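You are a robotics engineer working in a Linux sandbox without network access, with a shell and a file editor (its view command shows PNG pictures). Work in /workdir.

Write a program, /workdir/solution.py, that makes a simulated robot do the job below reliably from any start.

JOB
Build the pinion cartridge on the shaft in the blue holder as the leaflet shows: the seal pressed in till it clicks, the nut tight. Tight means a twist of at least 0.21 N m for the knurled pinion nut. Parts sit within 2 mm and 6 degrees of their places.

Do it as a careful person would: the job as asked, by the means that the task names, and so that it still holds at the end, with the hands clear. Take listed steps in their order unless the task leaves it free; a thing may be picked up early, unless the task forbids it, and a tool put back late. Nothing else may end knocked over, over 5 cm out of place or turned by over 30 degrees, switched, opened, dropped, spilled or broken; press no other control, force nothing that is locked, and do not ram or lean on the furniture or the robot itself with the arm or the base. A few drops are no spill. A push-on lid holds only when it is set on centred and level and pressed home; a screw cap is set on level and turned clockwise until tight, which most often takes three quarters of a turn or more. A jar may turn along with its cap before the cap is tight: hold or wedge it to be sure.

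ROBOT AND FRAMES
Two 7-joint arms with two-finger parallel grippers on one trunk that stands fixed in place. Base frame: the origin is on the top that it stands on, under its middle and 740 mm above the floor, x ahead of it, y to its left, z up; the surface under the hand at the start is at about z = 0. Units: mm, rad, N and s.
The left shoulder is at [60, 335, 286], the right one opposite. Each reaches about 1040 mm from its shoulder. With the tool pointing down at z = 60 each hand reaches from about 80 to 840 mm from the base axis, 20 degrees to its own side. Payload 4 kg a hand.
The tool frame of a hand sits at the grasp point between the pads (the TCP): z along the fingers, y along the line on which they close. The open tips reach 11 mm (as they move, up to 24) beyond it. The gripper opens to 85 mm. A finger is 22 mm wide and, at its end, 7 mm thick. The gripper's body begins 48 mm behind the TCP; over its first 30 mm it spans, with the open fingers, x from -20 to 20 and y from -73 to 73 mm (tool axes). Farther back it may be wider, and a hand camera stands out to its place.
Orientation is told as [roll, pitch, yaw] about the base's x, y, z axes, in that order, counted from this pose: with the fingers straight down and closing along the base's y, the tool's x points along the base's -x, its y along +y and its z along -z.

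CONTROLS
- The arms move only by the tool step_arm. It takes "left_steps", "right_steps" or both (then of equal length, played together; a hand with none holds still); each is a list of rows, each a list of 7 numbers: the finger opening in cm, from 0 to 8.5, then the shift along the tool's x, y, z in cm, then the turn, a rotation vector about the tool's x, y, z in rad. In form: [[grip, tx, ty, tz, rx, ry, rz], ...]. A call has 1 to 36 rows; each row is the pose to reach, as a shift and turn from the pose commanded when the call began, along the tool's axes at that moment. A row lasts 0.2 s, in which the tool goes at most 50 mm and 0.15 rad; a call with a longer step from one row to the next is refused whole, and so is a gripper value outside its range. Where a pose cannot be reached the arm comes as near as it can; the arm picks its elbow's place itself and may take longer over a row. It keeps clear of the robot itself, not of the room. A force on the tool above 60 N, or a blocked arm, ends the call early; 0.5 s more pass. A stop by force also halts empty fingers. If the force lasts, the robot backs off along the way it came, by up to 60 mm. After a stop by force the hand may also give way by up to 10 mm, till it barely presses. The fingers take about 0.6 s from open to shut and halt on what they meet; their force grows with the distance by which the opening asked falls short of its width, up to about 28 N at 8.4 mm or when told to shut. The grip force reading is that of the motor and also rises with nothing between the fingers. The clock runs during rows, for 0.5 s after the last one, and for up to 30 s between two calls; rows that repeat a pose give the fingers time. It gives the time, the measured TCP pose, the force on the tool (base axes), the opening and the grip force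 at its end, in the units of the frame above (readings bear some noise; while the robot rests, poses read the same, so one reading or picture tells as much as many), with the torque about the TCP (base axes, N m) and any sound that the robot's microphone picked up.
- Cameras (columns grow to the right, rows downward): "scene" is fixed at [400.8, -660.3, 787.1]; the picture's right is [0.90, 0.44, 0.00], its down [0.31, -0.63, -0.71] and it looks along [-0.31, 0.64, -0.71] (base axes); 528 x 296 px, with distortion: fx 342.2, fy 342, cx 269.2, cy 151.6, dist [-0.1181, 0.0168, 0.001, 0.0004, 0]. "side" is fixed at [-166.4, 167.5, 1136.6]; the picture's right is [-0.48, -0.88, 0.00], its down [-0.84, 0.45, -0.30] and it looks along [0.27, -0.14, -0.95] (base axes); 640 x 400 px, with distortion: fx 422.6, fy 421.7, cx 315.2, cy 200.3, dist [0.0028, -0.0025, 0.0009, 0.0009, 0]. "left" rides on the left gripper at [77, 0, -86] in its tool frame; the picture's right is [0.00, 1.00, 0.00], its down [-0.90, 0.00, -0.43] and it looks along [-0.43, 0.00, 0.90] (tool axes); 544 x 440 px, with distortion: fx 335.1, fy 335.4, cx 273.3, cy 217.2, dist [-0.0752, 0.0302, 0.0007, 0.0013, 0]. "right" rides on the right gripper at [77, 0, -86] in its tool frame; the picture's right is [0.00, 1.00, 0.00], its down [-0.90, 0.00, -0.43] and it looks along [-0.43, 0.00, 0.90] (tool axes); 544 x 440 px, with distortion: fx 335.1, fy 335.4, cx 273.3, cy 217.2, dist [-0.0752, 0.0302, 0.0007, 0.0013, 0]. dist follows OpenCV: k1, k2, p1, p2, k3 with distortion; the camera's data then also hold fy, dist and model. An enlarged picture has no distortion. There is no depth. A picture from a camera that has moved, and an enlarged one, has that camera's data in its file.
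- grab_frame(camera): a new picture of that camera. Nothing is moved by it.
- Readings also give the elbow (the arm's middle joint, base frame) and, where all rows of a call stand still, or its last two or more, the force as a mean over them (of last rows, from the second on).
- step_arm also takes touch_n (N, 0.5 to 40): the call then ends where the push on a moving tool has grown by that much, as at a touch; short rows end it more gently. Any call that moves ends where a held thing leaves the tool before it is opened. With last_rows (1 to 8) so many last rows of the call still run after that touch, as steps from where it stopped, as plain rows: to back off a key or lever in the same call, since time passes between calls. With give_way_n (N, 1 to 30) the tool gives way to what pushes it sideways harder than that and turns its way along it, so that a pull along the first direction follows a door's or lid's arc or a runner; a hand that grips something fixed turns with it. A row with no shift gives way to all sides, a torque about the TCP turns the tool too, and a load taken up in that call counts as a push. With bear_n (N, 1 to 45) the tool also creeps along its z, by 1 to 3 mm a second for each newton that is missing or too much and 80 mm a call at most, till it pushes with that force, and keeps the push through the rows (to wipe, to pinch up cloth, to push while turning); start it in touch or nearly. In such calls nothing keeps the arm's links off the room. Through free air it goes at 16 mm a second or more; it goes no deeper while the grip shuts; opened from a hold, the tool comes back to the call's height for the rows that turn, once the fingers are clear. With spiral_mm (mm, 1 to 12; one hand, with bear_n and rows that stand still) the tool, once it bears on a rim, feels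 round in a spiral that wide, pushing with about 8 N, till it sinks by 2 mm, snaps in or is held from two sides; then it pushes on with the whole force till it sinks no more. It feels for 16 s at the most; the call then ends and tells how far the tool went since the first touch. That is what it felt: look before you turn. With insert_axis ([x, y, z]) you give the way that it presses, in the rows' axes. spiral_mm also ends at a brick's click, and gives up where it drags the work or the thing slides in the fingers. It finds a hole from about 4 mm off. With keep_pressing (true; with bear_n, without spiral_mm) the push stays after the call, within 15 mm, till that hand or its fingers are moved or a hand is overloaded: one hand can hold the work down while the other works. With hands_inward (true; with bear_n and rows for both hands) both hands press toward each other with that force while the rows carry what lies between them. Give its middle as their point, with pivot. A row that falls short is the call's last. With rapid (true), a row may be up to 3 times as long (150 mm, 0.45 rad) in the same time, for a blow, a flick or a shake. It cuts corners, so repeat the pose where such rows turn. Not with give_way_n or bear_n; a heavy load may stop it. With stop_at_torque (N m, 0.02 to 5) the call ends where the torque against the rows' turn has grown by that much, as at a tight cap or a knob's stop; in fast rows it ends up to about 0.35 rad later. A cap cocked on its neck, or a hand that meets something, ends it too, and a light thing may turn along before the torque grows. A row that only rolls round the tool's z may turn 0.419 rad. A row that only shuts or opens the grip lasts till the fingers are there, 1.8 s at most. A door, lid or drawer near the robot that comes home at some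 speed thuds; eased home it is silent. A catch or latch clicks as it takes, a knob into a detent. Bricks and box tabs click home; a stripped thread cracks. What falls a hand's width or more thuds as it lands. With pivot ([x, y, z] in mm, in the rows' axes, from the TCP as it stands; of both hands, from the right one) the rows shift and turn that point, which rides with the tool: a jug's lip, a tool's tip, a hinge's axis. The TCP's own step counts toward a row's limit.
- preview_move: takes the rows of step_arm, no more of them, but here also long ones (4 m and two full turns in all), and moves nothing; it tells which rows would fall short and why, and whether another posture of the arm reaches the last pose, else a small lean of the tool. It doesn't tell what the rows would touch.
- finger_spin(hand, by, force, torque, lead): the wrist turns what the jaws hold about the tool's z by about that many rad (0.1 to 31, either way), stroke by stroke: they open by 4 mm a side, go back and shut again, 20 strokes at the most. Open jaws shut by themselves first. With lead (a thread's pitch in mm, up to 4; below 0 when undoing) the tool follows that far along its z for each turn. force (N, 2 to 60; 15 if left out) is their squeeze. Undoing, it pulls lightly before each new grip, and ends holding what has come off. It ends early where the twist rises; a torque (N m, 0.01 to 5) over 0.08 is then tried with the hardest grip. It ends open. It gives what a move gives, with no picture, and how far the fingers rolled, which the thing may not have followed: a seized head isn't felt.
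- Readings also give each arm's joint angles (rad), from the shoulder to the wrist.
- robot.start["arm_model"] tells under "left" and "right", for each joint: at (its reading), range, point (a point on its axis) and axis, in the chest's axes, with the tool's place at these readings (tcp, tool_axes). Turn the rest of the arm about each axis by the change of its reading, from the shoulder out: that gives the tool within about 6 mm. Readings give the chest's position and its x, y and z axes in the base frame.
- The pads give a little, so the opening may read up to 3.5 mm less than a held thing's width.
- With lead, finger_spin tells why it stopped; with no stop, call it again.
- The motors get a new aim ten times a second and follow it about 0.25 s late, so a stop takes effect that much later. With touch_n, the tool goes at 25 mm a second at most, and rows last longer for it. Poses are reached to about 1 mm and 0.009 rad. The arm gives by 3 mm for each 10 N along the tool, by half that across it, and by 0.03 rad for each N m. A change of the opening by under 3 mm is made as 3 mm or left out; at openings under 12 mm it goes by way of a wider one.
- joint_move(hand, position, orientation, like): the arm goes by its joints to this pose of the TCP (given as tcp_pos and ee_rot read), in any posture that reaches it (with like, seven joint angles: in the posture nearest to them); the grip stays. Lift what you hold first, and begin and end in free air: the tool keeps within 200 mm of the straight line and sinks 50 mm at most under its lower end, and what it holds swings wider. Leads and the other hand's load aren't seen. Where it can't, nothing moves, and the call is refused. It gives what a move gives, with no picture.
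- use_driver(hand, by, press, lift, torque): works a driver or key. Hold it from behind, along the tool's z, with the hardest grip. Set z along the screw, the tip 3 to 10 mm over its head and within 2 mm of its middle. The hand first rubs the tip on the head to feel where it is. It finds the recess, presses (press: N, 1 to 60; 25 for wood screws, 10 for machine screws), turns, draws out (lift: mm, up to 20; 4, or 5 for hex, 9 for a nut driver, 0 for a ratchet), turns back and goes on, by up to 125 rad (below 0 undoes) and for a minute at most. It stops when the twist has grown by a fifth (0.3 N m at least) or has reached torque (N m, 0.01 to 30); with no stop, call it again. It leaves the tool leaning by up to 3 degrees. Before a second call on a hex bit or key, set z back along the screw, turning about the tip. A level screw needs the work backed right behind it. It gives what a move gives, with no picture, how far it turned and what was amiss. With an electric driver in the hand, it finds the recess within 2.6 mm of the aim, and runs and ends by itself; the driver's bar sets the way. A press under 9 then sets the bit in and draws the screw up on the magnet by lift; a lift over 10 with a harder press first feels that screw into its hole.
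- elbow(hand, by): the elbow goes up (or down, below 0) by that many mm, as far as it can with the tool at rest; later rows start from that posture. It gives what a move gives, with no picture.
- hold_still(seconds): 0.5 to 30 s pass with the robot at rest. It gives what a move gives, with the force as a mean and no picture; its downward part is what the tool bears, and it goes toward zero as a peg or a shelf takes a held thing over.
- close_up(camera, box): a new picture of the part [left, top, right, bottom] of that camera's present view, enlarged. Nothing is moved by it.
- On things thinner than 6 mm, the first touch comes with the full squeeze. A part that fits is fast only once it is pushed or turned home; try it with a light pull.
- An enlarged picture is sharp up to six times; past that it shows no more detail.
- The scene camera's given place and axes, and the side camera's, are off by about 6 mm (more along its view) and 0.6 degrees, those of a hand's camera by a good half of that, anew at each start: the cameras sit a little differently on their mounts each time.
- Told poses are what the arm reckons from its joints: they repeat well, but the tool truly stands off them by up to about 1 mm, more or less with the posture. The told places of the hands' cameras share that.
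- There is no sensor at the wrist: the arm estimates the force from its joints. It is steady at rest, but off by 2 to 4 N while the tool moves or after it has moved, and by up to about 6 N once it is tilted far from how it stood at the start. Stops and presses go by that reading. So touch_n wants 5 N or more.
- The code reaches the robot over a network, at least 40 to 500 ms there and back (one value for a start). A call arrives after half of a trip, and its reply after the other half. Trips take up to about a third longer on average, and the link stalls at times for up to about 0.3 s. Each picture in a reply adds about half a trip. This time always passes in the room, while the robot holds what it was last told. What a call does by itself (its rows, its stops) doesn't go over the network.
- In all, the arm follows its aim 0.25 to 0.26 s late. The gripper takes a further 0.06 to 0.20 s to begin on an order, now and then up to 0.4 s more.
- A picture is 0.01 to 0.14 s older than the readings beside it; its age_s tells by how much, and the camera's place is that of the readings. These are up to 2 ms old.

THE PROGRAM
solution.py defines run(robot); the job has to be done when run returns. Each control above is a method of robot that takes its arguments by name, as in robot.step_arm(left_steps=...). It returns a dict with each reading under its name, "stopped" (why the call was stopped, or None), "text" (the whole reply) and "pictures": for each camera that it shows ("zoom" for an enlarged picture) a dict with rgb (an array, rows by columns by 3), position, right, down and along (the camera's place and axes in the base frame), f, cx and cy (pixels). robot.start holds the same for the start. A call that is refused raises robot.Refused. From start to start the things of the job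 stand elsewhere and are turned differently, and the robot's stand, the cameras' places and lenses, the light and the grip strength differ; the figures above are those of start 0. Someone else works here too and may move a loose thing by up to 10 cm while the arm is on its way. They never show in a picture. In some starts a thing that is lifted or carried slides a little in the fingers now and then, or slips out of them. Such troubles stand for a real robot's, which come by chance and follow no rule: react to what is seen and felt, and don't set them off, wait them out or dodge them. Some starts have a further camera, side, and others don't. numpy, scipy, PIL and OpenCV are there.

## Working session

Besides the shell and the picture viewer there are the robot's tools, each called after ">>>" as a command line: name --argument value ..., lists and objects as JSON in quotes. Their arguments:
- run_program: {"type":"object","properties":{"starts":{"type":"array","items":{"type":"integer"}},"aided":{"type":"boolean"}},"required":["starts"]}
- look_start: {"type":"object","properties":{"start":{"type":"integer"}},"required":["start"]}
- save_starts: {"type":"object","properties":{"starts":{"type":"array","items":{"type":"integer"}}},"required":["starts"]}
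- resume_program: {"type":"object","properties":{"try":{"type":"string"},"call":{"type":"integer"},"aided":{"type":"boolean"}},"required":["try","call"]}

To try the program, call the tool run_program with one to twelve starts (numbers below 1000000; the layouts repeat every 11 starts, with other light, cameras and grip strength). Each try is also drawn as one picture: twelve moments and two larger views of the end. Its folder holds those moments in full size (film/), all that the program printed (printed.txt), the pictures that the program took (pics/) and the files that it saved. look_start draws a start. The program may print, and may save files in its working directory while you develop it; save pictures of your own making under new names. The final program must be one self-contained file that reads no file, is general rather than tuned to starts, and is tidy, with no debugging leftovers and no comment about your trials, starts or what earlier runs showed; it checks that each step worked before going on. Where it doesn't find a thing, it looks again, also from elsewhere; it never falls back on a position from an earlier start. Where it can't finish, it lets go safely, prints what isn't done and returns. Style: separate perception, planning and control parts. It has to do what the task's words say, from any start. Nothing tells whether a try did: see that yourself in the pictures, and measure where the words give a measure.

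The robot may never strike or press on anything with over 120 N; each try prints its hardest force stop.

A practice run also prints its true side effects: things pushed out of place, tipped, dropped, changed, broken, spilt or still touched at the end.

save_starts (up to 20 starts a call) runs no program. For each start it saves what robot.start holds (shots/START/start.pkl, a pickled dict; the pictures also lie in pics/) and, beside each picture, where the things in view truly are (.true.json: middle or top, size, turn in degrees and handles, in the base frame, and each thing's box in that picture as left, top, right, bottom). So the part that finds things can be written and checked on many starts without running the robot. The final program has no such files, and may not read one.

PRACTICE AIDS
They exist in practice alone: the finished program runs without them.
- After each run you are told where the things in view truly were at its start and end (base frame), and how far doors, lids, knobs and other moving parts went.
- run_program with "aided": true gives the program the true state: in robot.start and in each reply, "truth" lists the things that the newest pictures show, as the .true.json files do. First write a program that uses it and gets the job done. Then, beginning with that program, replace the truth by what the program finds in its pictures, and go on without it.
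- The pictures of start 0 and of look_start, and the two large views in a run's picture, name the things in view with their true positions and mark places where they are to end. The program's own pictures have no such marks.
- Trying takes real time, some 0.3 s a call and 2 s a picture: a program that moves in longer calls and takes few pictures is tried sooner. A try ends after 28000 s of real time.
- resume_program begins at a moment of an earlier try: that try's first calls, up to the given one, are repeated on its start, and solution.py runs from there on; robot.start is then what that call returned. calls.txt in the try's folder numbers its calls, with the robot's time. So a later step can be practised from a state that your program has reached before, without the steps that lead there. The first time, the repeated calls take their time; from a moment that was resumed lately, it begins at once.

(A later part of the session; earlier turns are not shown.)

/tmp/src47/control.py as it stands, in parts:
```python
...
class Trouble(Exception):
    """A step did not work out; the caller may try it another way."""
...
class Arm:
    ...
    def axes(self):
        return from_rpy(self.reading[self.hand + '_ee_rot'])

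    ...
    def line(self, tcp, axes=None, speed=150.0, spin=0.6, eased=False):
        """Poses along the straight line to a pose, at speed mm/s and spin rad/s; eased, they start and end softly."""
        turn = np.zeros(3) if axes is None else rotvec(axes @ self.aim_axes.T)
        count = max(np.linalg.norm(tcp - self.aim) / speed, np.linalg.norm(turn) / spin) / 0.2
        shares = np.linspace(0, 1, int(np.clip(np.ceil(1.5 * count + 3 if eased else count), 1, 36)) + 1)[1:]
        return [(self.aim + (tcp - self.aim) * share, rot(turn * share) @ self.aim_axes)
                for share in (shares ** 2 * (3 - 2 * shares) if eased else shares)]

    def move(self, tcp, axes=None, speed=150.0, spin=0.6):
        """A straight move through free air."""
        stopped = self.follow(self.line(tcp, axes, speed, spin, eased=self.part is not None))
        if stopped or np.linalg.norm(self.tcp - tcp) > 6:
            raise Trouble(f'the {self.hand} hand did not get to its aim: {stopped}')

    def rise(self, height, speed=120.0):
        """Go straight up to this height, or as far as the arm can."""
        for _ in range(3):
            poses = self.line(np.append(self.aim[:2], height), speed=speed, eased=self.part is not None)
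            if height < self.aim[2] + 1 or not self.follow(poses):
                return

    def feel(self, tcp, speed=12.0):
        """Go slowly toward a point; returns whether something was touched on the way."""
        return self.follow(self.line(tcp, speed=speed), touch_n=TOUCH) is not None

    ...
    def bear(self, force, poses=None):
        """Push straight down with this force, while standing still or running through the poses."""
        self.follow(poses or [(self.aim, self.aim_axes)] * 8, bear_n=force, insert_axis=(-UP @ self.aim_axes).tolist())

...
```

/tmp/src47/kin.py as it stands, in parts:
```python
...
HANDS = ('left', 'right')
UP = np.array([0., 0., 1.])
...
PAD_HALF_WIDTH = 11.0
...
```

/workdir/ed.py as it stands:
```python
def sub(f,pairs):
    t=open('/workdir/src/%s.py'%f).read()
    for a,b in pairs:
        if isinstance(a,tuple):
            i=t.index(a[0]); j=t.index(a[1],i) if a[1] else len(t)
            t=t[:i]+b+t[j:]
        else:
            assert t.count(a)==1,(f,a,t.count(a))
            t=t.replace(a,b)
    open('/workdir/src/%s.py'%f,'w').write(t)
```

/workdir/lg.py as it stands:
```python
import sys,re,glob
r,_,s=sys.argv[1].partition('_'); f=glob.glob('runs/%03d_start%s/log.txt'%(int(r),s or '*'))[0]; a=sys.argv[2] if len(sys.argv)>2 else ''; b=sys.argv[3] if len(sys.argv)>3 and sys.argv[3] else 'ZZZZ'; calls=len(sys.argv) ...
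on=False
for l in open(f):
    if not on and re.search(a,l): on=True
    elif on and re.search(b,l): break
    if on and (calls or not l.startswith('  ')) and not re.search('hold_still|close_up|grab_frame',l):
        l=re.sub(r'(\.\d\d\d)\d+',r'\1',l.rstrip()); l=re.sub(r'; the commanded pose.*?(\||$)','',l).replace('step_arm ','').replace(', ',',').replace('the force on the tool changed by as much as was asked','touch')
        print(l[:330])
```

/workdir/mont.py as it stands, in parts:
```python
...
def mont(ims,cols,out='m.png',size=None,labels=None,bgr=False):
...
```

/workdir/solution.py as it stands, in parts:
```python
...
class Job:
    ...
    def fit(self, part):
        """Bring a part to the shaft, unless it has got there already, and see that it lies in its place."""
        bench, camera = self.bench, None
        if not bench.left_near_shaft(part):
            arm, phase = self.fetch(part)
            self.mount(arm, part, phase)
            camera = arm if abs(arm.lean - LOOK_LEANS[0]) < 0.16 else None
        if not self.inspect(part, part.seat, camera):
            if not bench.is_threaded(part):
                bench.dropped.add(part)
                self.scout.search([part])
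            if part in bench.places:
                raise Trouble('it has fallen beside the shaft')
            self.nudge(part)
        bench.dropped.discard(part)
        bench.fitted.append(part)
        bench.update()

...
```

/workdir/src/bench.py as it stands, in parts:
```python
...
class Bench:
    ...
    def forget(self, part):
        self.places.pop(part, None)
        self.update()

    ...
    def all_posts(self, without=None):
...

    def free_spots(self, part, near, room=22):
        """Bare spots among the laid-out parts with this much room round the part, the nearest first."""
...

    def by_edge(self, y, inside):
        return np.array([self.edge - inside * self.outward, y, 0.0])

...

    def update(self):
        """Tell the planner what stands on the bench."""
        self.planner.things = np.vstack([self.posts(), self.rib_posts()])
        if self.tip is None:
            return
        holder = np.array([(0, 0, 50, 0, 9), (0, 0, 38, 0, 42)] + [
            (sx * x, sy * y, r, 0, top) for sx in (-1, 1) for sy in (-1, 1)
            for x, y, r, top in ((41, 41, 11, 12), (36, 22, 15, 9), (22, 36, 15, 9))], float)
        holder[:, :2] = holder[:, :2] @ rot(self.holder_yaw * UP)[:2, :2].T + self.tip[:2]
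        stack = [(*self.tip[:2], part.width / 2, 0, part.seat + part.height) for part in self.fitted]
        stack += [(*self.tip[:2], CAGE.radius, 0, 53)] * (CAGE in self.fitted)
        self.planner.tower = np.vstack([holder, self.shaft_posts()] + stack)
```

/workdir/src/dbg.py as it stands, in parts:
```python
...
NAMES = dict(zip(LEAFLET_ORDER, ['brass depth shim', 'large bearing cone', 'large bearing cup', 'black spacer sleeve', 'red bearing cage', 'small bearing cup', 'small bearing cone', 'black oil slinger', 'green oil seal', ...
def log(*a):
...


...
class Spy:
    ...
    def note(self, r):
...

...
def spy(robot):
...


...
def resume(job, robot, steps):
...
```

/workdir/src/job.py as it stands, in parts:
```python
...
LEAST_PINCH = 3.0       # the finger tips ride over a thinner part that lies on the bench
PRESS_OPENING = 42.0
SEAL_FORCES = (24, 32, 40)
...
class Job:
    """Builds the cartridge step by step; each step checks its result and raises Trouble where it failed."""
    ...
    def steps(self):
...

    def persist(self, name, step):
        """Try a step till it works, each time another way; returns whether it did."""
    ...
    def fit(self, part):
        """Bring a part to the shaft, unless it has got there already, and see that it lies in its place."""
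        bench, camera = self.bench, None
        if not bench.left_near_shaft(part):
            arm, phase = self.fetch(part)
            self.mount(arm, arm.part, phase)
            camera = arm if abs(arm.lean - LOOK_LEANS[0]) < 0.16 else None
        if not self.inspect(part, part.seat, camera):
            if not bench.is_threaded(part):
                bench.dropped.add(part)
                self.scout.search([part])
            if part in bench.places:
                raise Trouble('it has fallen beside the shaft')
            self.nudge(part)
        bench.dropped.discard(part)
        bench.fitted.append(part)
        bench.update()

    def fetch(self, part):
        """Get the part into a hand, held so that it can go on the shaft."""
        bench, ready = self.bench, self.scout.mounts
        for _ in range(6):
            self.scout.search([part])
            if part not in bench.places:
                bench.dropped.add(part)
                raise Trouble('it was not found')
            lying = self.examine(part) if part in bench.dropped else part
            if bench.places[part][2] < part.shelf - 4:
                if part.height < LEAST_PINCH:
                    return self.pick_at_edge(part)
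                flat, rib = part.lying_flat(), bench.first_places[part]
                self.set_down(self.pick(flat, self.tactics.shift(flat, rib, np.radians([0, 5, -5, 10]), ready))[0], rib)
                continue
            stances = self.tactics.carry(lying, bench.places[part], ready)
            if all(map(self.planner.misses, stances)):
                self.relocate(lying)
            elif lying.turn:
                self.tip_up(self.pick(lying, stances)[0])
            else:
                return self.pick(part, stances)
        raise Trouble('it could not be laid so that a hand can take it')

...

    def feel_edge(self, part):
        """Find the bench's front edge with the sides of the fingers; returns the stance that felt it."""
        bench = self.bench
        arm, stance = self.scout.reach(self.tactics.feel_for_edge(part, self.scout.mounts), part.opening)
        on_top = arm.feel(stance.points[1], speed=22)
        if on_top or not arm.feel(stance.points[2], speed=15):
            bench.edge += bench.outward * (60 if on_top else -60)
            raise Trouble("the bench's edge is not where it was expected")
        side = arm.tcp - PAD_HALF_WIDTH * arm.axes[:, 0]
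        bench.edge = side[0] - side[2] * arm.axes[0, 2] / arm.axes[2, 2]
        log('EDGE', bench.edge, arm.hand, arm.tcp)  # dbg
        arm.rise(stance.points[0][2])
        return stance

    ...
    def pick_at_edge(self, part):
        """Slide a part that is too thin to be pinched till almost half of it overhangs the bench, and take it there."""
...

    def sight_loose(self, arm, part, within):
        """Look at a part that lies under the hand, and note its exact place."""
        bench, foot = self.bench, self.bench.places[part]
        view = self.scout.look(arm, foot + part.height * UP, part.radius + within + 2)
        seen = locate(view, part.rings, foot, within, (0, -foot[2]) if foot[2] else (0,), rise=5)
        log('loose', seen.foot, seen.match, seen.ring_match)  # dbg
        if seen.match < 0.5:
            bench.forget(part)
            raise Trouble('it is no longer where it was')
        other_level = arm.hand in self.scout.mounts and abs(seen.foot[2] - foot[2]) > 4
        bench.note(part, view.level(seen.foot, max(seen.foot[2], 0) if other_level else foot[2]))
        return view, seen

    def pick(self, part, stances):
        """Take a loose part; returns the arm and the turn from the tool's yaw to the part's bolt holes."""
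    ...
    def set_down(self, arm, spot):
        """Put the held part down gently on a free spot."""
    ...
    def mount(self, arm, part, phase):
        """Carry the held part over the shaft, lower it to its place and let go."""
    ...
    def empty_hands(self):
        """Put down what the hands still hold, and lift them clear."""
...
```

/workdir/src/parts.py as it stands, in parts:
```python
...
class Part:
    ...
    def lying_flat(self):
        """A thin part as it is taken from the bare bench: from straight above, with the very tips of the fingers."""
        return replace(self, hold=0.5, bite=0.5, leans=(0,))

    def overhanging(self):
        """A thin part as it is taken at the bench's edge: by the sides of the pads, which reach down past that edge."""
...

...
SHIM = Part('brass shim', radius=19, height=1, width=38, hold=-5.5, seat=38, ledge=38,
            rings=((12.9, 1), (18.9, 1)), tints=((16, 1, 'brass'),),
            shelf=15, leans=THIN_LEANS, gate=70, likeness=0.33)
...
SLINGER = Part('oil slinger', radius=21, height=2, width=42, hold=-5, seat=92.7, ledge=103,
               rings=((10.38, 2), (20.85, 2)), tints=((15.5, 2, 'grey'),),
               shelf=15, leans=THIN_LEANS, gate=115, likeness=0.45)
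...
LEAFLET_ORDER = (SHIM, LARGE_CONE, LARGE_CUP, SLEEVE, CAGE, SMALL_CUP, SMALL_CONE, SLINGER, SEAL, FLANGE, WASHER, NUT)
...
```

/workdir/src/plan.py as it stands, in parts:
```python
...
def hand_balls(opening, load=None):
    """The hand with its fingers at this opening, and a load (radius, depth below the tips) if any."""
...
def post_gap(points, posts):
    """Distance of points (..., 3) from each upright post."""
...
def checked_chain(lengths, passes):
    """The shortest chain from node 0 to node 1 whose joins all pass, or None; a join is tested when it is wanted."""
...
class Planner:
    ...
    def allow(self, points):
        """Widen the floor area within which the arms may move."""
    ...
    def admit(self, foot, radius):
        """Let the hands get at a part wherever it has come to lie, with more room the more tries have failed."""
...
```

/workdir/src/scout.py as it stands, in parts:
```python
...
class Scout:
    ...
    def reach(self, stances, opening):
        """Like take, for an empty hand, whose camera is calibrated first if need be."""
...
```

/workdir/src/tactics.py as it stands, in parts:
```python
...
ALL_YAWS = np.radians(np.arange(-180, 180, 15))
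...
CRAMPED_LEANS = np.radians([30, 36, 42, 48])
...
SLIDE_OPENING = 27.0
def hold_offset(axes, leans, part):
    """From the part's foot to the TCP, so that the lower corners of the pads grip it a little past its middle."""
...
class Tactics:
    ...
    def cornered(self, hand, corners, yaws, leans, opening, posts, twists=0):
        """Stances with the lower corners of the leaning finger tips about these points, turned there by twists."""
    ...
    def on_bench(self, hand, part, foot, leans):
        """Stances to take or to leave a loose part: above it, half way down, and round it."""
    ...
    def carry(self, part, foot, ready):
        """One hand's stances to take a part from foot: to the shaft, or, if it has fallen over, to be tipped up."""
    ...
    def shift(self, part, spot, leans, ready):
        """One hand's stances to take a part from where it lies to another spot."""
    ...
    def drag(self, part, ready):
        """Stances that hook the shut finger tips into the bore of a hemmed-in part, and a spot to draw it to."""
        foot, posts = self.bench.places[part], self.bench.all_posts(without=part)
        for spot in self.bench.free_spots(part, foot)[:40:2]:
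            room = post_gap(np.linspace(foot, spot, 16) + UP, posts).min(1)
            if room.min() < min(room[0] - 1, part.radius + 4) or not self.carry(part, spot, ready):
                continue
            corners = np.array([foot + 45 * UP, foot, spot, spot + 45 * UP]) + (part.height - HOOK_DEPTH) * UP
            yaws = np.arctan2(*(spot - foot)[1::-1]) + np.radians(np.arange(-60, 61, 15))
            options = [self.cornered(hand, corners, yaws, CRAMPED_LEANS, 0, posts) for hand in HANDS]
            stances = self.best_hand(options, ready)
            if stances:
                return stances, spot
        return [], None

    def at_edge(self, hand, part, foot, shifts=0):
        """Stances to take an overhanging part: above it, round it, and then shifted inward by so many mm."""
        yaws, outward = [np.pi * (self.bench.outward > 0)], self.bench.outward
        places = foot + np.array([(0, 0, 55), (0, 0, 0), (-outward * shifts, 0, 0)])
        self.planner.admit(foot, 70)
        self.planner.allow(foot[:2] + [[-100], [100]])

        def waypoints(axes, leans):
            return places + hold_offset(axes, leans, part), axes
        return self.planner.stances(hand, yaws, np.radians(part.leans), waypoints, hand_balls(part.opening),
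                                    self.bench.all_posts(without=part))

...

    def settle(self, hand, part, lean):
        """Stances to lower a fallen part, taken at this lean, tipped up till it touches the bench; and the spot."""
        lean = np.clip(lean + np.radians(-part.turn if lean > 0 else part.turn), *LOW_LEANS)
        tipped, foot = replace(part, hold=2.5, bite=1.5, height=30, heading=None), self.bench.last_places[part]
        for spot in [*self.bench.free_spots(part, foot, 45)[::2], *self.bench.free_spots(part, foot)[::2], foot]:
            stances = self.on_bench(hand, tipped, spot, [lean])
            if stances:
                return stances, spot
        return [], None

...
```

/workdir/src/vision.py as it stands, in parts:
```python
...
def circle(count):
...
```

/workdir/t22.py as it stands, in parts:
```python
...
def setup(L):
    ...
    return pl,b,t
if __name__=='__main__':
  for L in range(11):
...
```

```bash
cd /workdir && python3 - <<'EOF'
from ed import sub
sub('bench',[
(("    def by_edge(self, y, inside):","    def update(self):"),'''    def way_is_free(self, part, foot, spot):
        """Whether the part can slide straight from foot to spot without coming close to anything."""
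        room = post_gap(np.linspace(foot, spot, 16) + UP, self.all_posts(without=part)).min(1)
        return room.min() > min(room[0] - 1, part.radius + 4)

    def from_edge(self, foot):
        return (self.edge - foot[..., 0]) * self.outward

    def by_edge(self, y, inside):
        return np.array([self.edge - inside * self.outward, y, 0.0])

    def slide_net(self, part):
        """Spots to slide a flat part over, and the cost of each stroke; the first is its own, the second the edge."""
        foot, posts = self.places[part], self.all_posts(without=part)
        feet = np.array([foot, *self.first_places.values()])
        (left, near, _), (right, far, _) = feet.min(0), feet.max(0)
        spots = np.mgrid[left:right:20, near:far:20, 0:1].reshape(3, -1).T
        spots = np.vstack([foot, foot, spots[post_gap(spots + UP, posts).min(1) > part.radius + 2]])
        room = post_gap(spots + UP, posts) - part.radius
        # The part must not touch anything, and the hand wants more room beside what is tall.
        toll = 1 + np.exp((6 - room) / 3).sum(1) + np.exp((np.minimum(posts[:, 4], 60) - room) / 15).sum(1)
        lengths, inside = np.linalg.norm(spots[:, None] - spots, axis=-1), self.from_edge(spots)
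        costs = np.where(lengths < 41, 20 + lengths * (toll[:, None] + toll), np.inf)
        costs[:, 1] = np.where(inside < self.from_edge(feet).min() + 40, 200 + 3 * inside, np.inf)
        return spots, costs

''')])
sub('tactics',[
("""        foot, posts = self.bench.places[part], self.bench.all_posts(without=part)
        for spot in self.bench.free_spots(part, foot)[:40:2]:
            room = post_gap(np.linspace(foot, spot, 16) + UP, posts).min(1)
            if room.min() < min(room[0] - 1, part.radius + 4) or not self.carry(part, spot, ready):
                continue
""","""        foot, posts = self.bench.places[part], self.bench.all_posts(without=part)
        for spot in self.bench.free_spots(part, foot)[:40:2]:
            if not (self.bench.way_is_free(part, foot, spot) and self.carry(part, spot, ready)):
                continue
"""),
(("    def at_edge(self, hand","    def settle("),'''    def stroke(self, part, foot, stop, hands=HANDS, yaws=ALL_YAWS):
        """Stances that press both finger tips on a flat part and slide it from foot to stop."""
        corners = np.array([foot + 40 * UP, foot, stop, stop + 40 * UP]) + part.height * UP
        posts = self.bench.all_posts(without=part)
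        return [stance for hand in hands
                for stance in self.cornered(hand, corners, yaws, CRAMPED_LEANS, SLIDE_OPENING, posts)]

    def at_edge(self, hand, part, foot, shift=0):
        """Stances to take an overhanging part: above it, round it, and then shifted inward by so many mm."""
        yaws, outward = [np.pi * (self.bench.outward > 0)], self.bench.outward
        places = foot + np.array([(0, 0, 55), (0, 0, 0), (-outward * shift, 0, 0)])
        self.planner.admit(foot, 70)
        self.planner.allow(foot[:2] + [[-100], [100]])

        def waypoints(axes, leans):
            return places + hold_offset(axes, leans, part), axes
        return self.planner.stances(hand, yaws, np.radians(part.leans), waypoints, hand_balls(part.opening),
                                    self.bench.all_posts(without=part))

    def feel_for_edge(self, part, foot):
        """Stances to feel for the edge straight out from foot, for a hand that can bring the part home from there."""
        bench, part, brink = self.bench, part.overhanging(), self.bench.by_edge(foot[1], 0)
        hands = HANDS if bench.way_is_free(part, foot, brink) else ()
        return [stance for hand in hands for stance in self.at_edge(hand, part, bench.by_edge(foot[1], -50), 100)[:1]
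                if self.stroke(part, foot, brink, [hand], [stance.yaw])
                and self.on_bench(hand, part, bench.first_places[part], [stance.lean])]

    def way_out(self, part):
        """Stops by which a flat part can be slid to a spot from which it can go straight on to the bench's edge."""
        spots, costs = self.bench.slide_net(part)

        def passes(a, b):
            if b == 1:
                return self.feel_for_edge(part, spots[a])
            stances = self.stroke(part, spots[a], spots[b])
            if not stances and not self.stroke(part, spots[b], spots[b]):
                costs[:, b] = np.inf
            return stances and self.bench.way_is_free(part, spots[a], spots[b])
        return spots[(checked_chain(costs, passes) or [])[1:-1]]

''')])
sub('job',[
("self.mount(arm, arm.part, phase)","self.mount(arm, part, phase)"),
("""                if part.height < LEAST_PINCH:
                    return self.pick_at_edge(part)
                flat, rib = part.lying_flat(), bench.first_places[part]
                self.set_down(self.pick(flat, self.tactics.shift(flat, rib, np.radians([0, 5, -5, 10]), ready))[0], rib)
                continue
""","""                self.back_on_rib(part)
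                continue
"""),
(("    def feel_edge(self, part):","    def sight_loose("),'''    def back_on_rib(self, part):
        """Lay a thin part that has fallen on the bench back on its rib; the thinnest are taken at the bench's edge."""
        rib = self.bench.first_places[part]
        if part.height < LEAST_PINCH:
            hand, part = self.slide_to_edge(part), part.overhanging()
            stances = self.tactics.at_edge(hand, part, self.bench.places[part])
        else:
            part = part.lying_flat()
            stances = self.tactics.shift(part, rib, np.radians(part.leans), self.scout.mounts)
        self.set_down(self.pick(part, stances)[0], rib)

    def slide_to_edge(self, part):
        """Slide a flat part till almost half of it overhangs the bench; returns the hand that has felt the edge."""
        bench, stroke = self.bench, self.tactics.stroke
        for stop in self.tactics.way_out(part):
            foot = bench.places[part]
            self.slide(part, stop, stroke(part, foot, stop + SLIDE_LAG * (stop - foot)) or stroke(part, foot, stop))
        felt, lane = self.feel_edge(part), bench.places[part][1]
        for _ in range(10):
            foot = bench.places[part]
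            if bench.from_edge(foot) < 2.8:
                return felt.hand
            stop = bench.by_edge(lane, max(bench.from_edge(foot) - 40, 1.4))
            self.slide(part, stop, stroke(part, foot, stop, [felt.hand], [felt.yaw]))
        raise Trouble("it did not get to the bench's edge")

    def slide(self, part, stop, stances):
        """Press both finger tips on a flat part and draw it toward the stop."""
        bench, planned = self.bench, self.bench.places[part]
        arm, stance = self.scout.reach(stances, SLIDE_OPENING)
        self.sight_loose(arm, part, 14)
        top = stance.points[1] + bench.places[part] - planned
        arm.move(top + 6 * UP)
        arm.feel(top - 5 * UP)
        arm.bear(8, arm.line(np.append(stance.points[2][:2], arm.aim[2]), speed=30, eased=True))
        arm.move(stance.points[3], speed=60)
        bench.note(part, stop)
        self.sight_loose(arm, part, 14)
        log('SLID', arm.hand, stance.yaw, stop, bench.places[part])  # dbg

    def feel_edge(self, part):
        """Find the bench's edge beyond a part with the sides of the fingers; returns the stance that felt it."""
        bench = self.bench
        arm, stance = self.scout.reach(self.tactics.feel_for_edge(part, bench.places[part]), part.opening)
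        on_top = arm.feel(stance.points[1], speed=22)
        if on_top or not arm.feel(stance.points[2], speed=15):
            bench.edge += bench.outward * (60 if on_top else -60)
            raise Trouble("the bench's edge is not where it was expected")
        side = arm.tcp - PAD_HALF_WIDTH * arm.axes[:, 0]
        bench.edge = side[0] - side[2] * arm.axes[0, 2] / arm.axes[2, 2]
        log('EDGE', bench.edge, arm.hand, arm.tcp)  # dbg
        arm.rise(stance.points[0][2])
        return stance

'''),
("PRESS_OPENING = 42.0","SLIDE_LAG = 0.15        # share of the way by which a part that is slid stays behind the finger tips\nPRESS_OPENING = 42.0")])
sub('parts',[("leans=(0,))","leans=(0, 5, -5, 10))")])
EOF
cat > t60.py <<'EOF'
from t22 import *
import cv2
from multiprocessing import Pool
def one(L):
    rng=np.random.default_rng(L); out=[]; im=np.full((700,1000,3),255,np.uint8)
    for trial in range(6):
        pl,b,t=setup(L); part=(SHIM,SLINGER)[trial%2]
        px=lambda p:(int(500-(p[1]-b.tip[1])),int(350-(p[0]-b.tip[0])))
        for q in LEAFLET_ORDER[:LEAFLET_ORDER.index(part)]: b.forget(q); b.fitted.append(q)
        b.update()
        while True:
            foot=(b.first_places[part]+rng.random()*(b.axis-b.first_places[part])+rng.normal(0,45,3))*[1,1,0]
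            if post_gap(foot+UP,b.all_posts(without=part)).min()>part.radius and (b.tip[0]-foot[0])*b.outward>-235: break
        b.note(part,foot); t0=time.time()
        if trial==0:
            for p in b.all_posts(): cv2.circle(im,px(p),int(p[2]),(120,120,120),1)
        col=((0,160,255),(255,0,0))[trial%2]; res=None;k=0
        way=t.way_out(part); t1=time.time()-t0
        cv2.circle(im,px(foot),int(part.radius),col,2)
        for stop in way:
            foot=b.places[part]; aim=stop+0.15*(stop-foot)
            if not t.stroke(part,foot,aim):
                aim=stop
                if not t.stroke(part,foot,aim): res='stuck'; break
            b.note(part,foot+0.82*(aim-foot)); k+=1; cv2.circle(im,px(b.places[part]),int(part.radius),col,1)
        st=not res and t.feel_for_edge(part,b.places[part])
        if not st:
            cv2.circle(im,px(b.places[part]),6,(0,0,255),-1); out.append(f'{res or "noedge"}{k}/{len(way)}({t1:.0f}s)'); continue
        felt=min(st,key=pl.effort); lane=b.places[part][1]
        b.edge=b.tip[0]+240*b.outward; res='loop'; cv2.line(im,px((b.edge,-2000)),px((b.edge,2000)),(0,0,0))
        for _ in range(10):
            foot=b.places[part]; inside=b.from_edge(foot); cv2.circle(im,px(foot),int(part.radius),col,1)
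            if inside<2.8:
                res='ok' if t.at_edge(felt.hand,part.overhanging(),foot) else 'nogrip'; break
            stop=b.by_edge(lane,max(inside-40,1.4))
            if not t.stroke(part,foot,stop,[felt.hand],[felt.yaw]): res='stuckE'; cv2.circle(im,px(foot),6,(0,0,255),-1); break
            b.note(part,foot+0.82*(stop-foot)); k+=1
        out.append(f'{res}{k}{felt.hand[0]}({t1:.0f}s)')
    cv2.putText(im,str(L),(10,40),0,1.2,(0,0,0),2)
    print(L,*out,flush=True); return im
if __name__=='__main__':
    from mont import mont
    mont(Pool(2).map(one,range(11),1),3,size=(600,420),bgr=True)
EOF
OMP_NUM_THREADS=1 OPENBLAS_NUM_THREADS=1 timeout 570 python3 t60.py
```

```text
1 ok10l(2s) ok6l(1s) ok12l(3s) ok11r(5s) ok13l(6s) ok15l(11s)
2 noedge0/0(7s) ok6l(2s) ok6l(2s) ok10l(4s) ok7l(2s) ok6l(2s)
3 ok11l(4s) ok3r(0s) ok10l(3s) ok7l(3s) ok3l(2s) noedge0/0(0s)
4 ok3l(0s) noedge0/0(0s) noedge0/0(0s) noedge0/0(0s) noedge0/0(0s) noedge0/0(0s)
0 noedge0/0(6s) ok25l(12s) noedge0/0(5s) ok25l(14s) ok25l(13s) ok25l(13s)
5 ok3l(0s) noedge0/0(8s) noedge0/0(0s) noedge0/0(7s) noedge0/0(0s) ok11r(11s)
6 ok6l(1s) ok6r(1s) ok6l(9s) noedge0/0(1s) noedge0/0(7s) ok13l(4s)
8 noedge0/0(0s) ok11l(7s) noedge0/0(0s) ok16l(6s) noedge0/0(0s) ok8l(9s)
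7 ok7l(3s) ok8l(3s) ok9l(4s) ok12l(5s) ok15l(9s) ok8l(3s)
10 ok6l(1s) ok8l(2s) ok9l(3s) ok6l(1s) ok9l(3s) ok5l(1s)
9 ok8l(3s) ok3l(2s) ok10l(4s) ok13l(6s) ok11l(3s) ok8l(3s)
```

View /workdir/m.png

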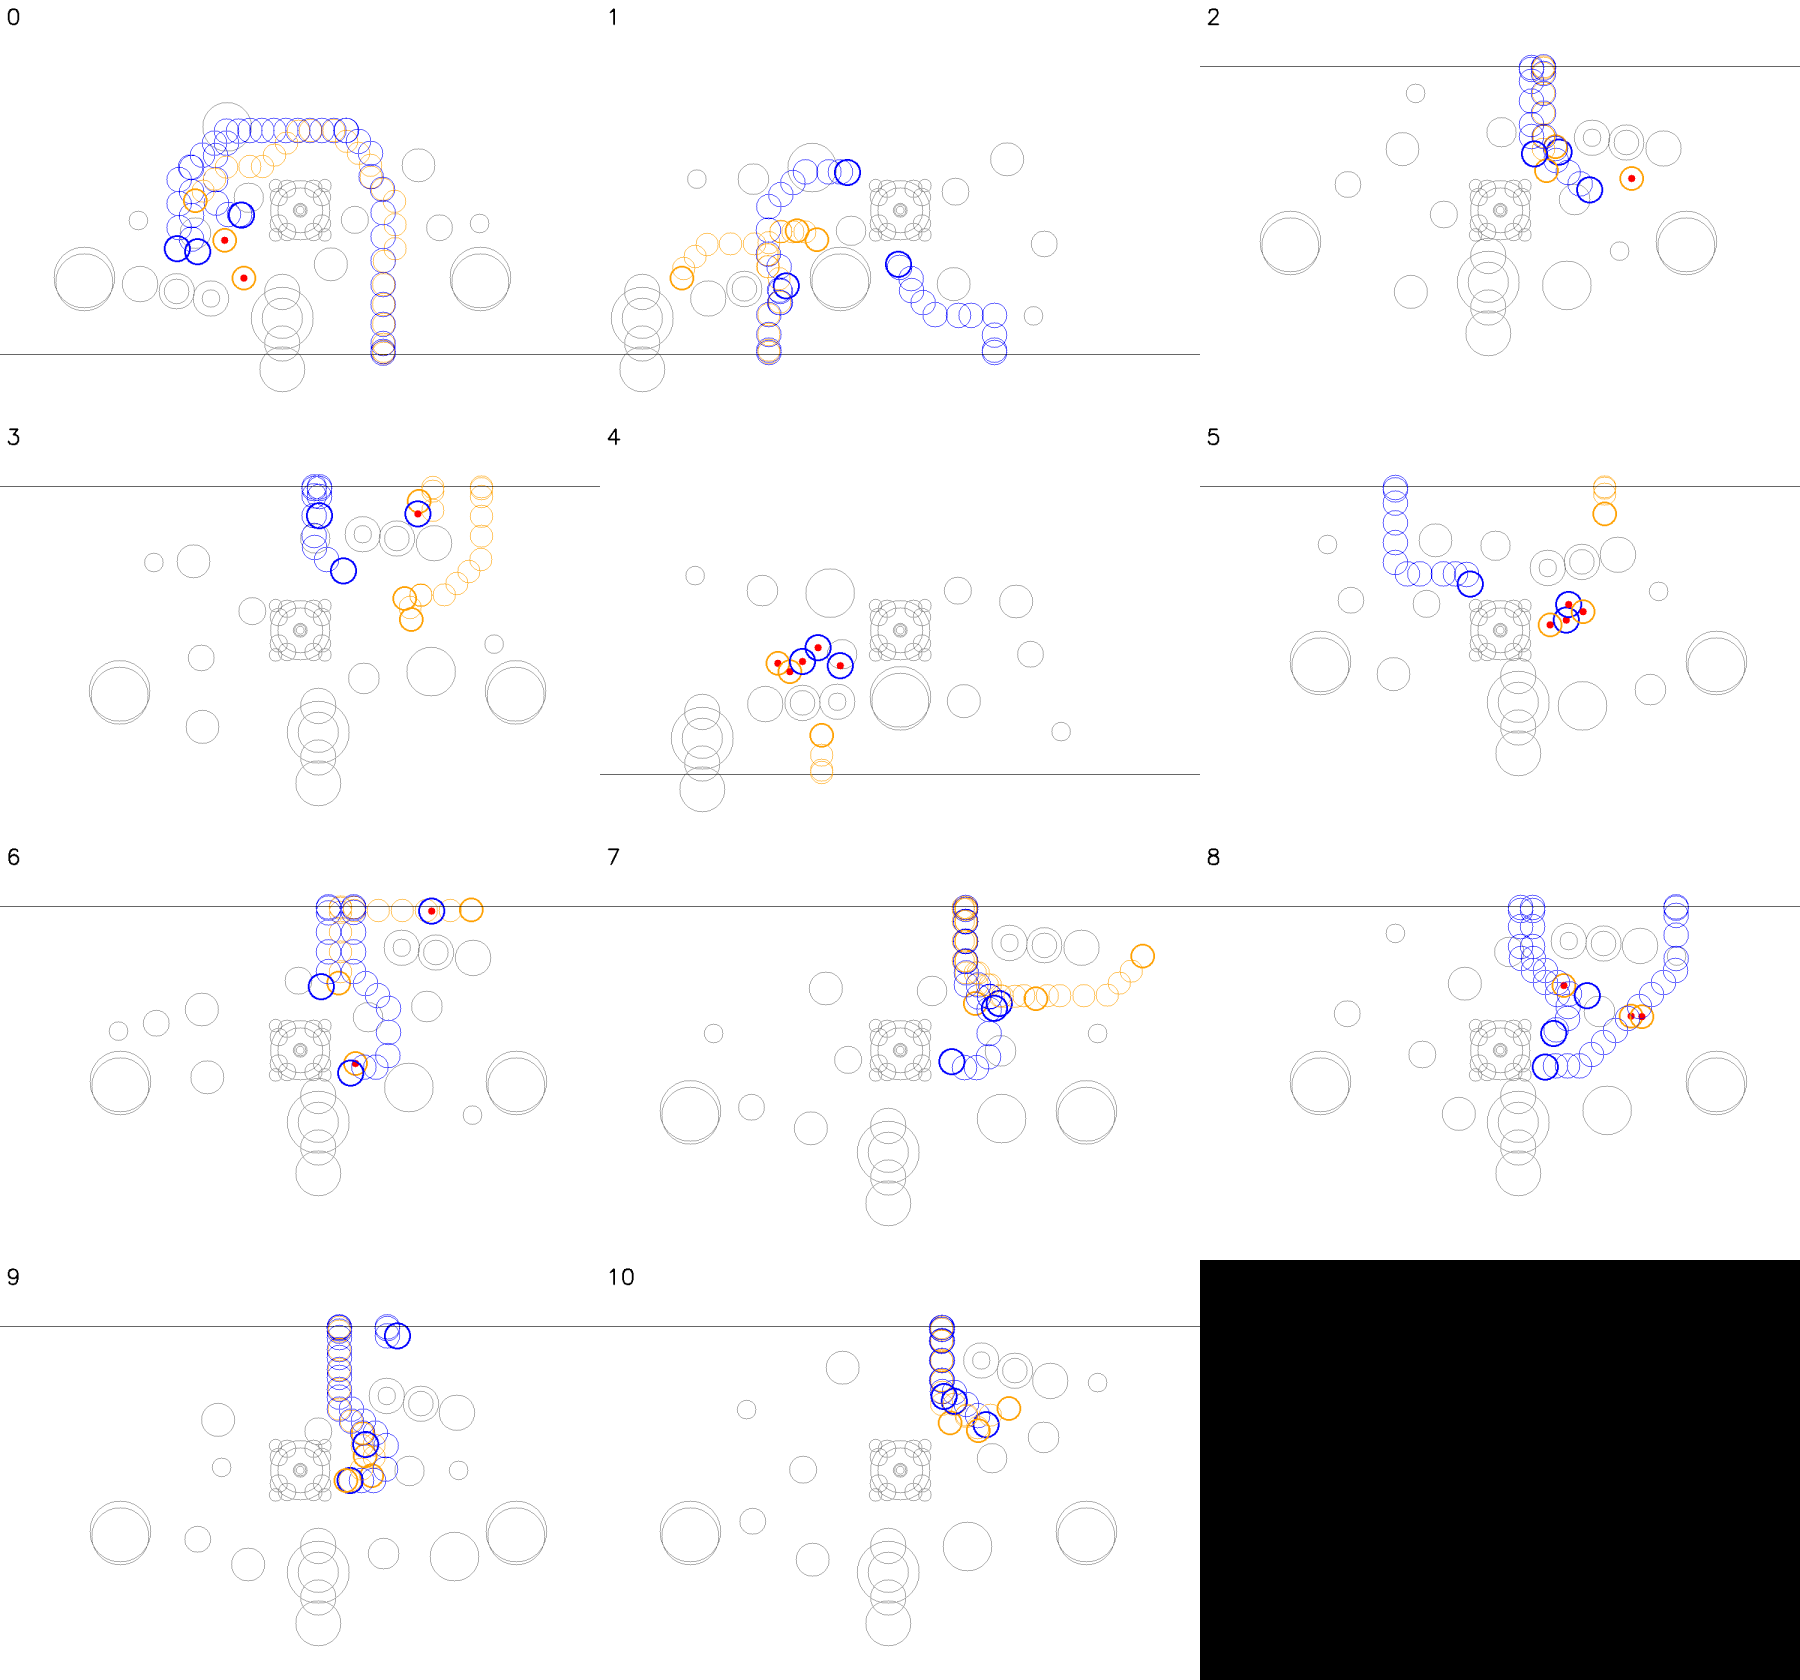

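```bash
cd /workdir && python3 - <<'EOF'
from ed import sub
sub('bench',[
("""        feet = np.array([foot, *self.first_places.values()])
        (left, near, _), (right, far, _) = feet.min(0), feet.max(0)
        spots = np.mgrid[left:right:20, near:far:20, 0:1].reshape(3, -1).T
""","""        feet = np.array([foot, *self.first_places.values()])
        depths = self.from_edge(feet)
        spots = np.array([self.by_edge(y, x) for x in np.arange(min(depths[0], 60), depths.max() + 45, 13.4)
                          for y in np.arange(feet[:, 1].min() - 70, feet[:, 1].max() + 70, 13.4)])
"""),
("inside < self.from_edge(feet).min() + 40, 200 + 3 * inside","inside < 100, 200 + 3 * inside")])
EOF
OMP_NUM_THREADS=1 OPENBLAS_NUM_THREADS=1 timeout 570 python3 t60.py
```

```text
1 ok10l(2s) ok5l(0s) ok13l(3s) ok10r(8s) ok14l(5s) ok19r(5s)
2 ok10l(5s) ok6l(3s) ok5l(2s) ok8l(4s) ok6l(2s) ok6l(2s)
3 ok11l(4s) ok3r(0s) ok9l(2s) ok6r(1s) ok3l(2s) noedge0/0(0s)
0 ok26l(10s) ok26l(13s) ok28l(13s) ok25l(12s) ok23l(12s) ok25l(13s)
4 ok3l(0s) ok29r(7s) noedge0/0(6s) ok27r(6s) noedge0/0(7s) ok27r(6s)
6 ok5l(1s) ok6l(2s) ok6l(30s) ok2l(2s) noedge0/0(13s) ok15l(6s)
5 ok3l(0s) ok11l(16s) ok17l(27s) ok11l(13s) ok14l(32s) ok8r(2s)
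7 ok7l(3s) ok7l(2s) ok8l(3s) ok12l(5s) ok14l(22s) ok7l(3s)
9 ok8l(2s) noedge1/1(2s) ok10l(3s) ok13l(13s) ok11l(2s) ok8l(1s)
10 ok6l(3s) ok7l(3s) ok8l(4s) ok5l(2s) ok7l(3s) ok5l(1s)
8 ok11l(16s) ok15l(19s) ok10l(13s) ok16l(15s) ok14l(13s) ok10l(17s)
```

```bash
cd /workdir && grep "DONE" runs/048_start1003/log.txt | head -3; grep "DONE" runs/048_start1005/log.txt | head -3; ls runs/048_start1005/*.pk; cat > src/exp21.py <<'EOF'
from job import *


def run(robot):
    robot = spy(robot)
    job = Job(robot)
    resume(job, robot, list(job.steps()))
    b, T = job.bench, robot.truth
    for part in (SHIM, SLINGER):
        arm, _ = job.fetch(part)
        near = b.first_places[part] * [1, 1, 0] + (b.axis - b.first_places[part]) * [0.4, 0.4, 0]
        spot = next(s for s in b.free_spots(part, near, 12) if job.tactics.on_bench(arm.hand, part, s + 8 * UP, [arm.lean]))
        job.set_down(arm, spot + 8 * UP)
        b.forget(part)
        b.dropped.add(part)
        b.last_places[part] = spot + 15 * UP
        job.empty_hands()
        print(part.name, 'dropped at', spot, 'call', robot.n)
        print(job.persist('fit', partial(job.fit, part)), T[NAMES[part]]['centre'], T[NAMES[part]]['tilt'], robot.n) if part is SHIM else print(job.persist('fetch', partial(job.fetch, part)), T[NAMES[part]]['centre'], T[NAMES[part]]['tilt'], robot.n)
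EOF
```

```text
===== DONE find the holder and the parts ck 13 call 23 t 27.5 cpu 16
===== DONE fit the brass shim ck 14 call 75 t 101.7 cpu 19
===== DONE fit the large bearing cone ck 15 call 126 t 176.7 cpu 26
===== DONE find the holder and the parts ck 13 call 26 t 32.6 cpu 18
===== DONE fit the brass shim ck 14 call 83 t 116.7 cpu 21
===== DONE fit the large bearing cone ck 15 call 113 t 181.6 cpu 23
runs/048_start1005/ck_13.pk
runs/048_start1005/ck_14.pk
runs/048_start1005/ck_15.pk
```

```bash
cd /workdir && python3 build.py dbg /workdir/runs/048_start1003/ck_13.pk exp21 && python3 -c "import ast;ast.parse(open('solution.py').read())"
```

```text
(no output)
```

>>> resume_program --try "048_start1003" --call 23 --aided true

```text
start 1003: the program ran to its end; ended at 897 s after 548 calls; force stops 0; side effects: pc shim on the floor; pc slinger on the floor; picture: runs/053_start1003/film.png
truly, at the start (base frame, mm): brass depth shim middle [223.0, -292.0, 16.0], turned 81.0 degrees; large bearing cone middle [250.0, -22.0, 8.0], turned 69.0 degrees; large bearing cup middle [138.0, -144.0, 7.0], turned 74.0 degrees; black spacer sleeve middle [52.0, -219.0, 11.0], turned 116.0 degrees; red bearing cage middle [-5.0, -131.0, 30.0], turned 99.0 degrees; small bearing cup middle [113.0, 74.0, 6.0], turned 93.0 degrees; small bearing cone middle [163.0, 234.0, 8.0], turned 112.0 degrees; black oil slinger middle [233.0, -230.0, 16.0], turned 81.0 degrees; splined drive flange middle [-16.0, 129.0, 13.0], turned 100.0 degrees; pinion washer middle [241.0, -173.0, 17.0], turned 81.0 degrees; green oil seal middle [222.0, 143.0, 6.0], turned 98.0 degrees; knurled pinion nut middle [315.0, 121.0, 8.0], turned 66.0 degrees; pinion shaft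 middle [120.0, -20.0, 70.0], turned 90.0 degrees; shim board middle [233.0, -230.0, 8.0], turned 81.0 degrees
truly, at the end (base frame, mm): brass depth shim middle [406.0, -85.0, -739.0], turned 131.0 degrees; large bearing cone middle [250.0, -22.0, 8.0], turned 69.0 degrees; large bearing cup middle [138.0, -144.0, 7.0], turned 74.0 degrees; black spacer sleeve middle [52.0, -219.0, 11.0], turned 116.0 degrees; red bearing cage middle [-5.0, -131.0, 30.0], turned 99.0 degrees; small bearing cup middle [113.0, 74.0, 6.0], turned 93.0 degrees; small bearing cone middle [163.0, 234.0, 8.0], turned 112.0 degrees; black oil slinger middle [479.0, -78.0, -739.0], turned 127.0 degrees; splined drive flange middle [-16.0, 129.0, 13.0], turned 100.0 degrees; pinion washer middle [241.0, -173.0, 17.0], turned 81.0 degrees; green oil seal middle [222.0, 143.0, 6.0], turned 98.0 degrees; knurled pinion nut middle [315.0, 121.0, 8.0], turned 66.0 degrees; shim board middle [233.0, -230.0, 8.0], turned 81.0 degrees; pinion shaft middle [120.0, -20.0, 70.0], turned 90.0 degrees
brass shim dropped at [ 170.06168837 -194.6881106     0.        ] call 60
Trying to fit: the left hand did not get to its aim: None.
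Trying to fit: the left hand did not get to its aim: None.
Trying to fit: it is no longer where it was.
Trying to fit: it is no longer where it was.
Trying to fit: the left hand did not get to its aim: None.
Trying to fit: it is no longer where it was.
Trying to fit: it is no longer where it was.
Trying to fit: it is no longer where it was.
False [265.0, -92.0, 1.0] 0 220
oil slinger dropped at [195.06168837 -94.6881106    0.        ] call 237
Trying to fetch: it is no longer where it was.
Trying to fetch: it is no longer where it was.
Trying to fetch: the oil slinger slipped out of the fingers.
Trying to fetch: the fingers closed to 24 mm, which is not its width.
Trying to fetch: it was not found.
Trying to fetch: it was not found.
Trying to fetch: it was not found.
Trying to fetch: it was not found.
False [479.0, -78.0, -739.0] 0 571
```

```bash
cd /workdir && python3 lg.py 053_start1003 60 150 | cut -c1-260
```

```text
Traceback (most recent call last):
  File "/workdir/lg.py", line 2, in <module>
    r,_,s=sys.argv[1].partition('_'); f=glob.glob('runs/%03d_start%s/log.txt'%(int(r),s or '*'))[0]; a=sys.argv[2] if len(sys.argv)>2 else ''; b=sys.argv[3] if len(sys.argv)>3 and sys.argv[3] else 'ZZZZ'; calls=len(sys.argv)>4
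                                        ~~~~~~~~~~~~~~~~~~~~~~~~~~~~~~~~~~~~~~~~~~~~~~~~~~~~~~~~^^^
IndexError: list index out of range
```

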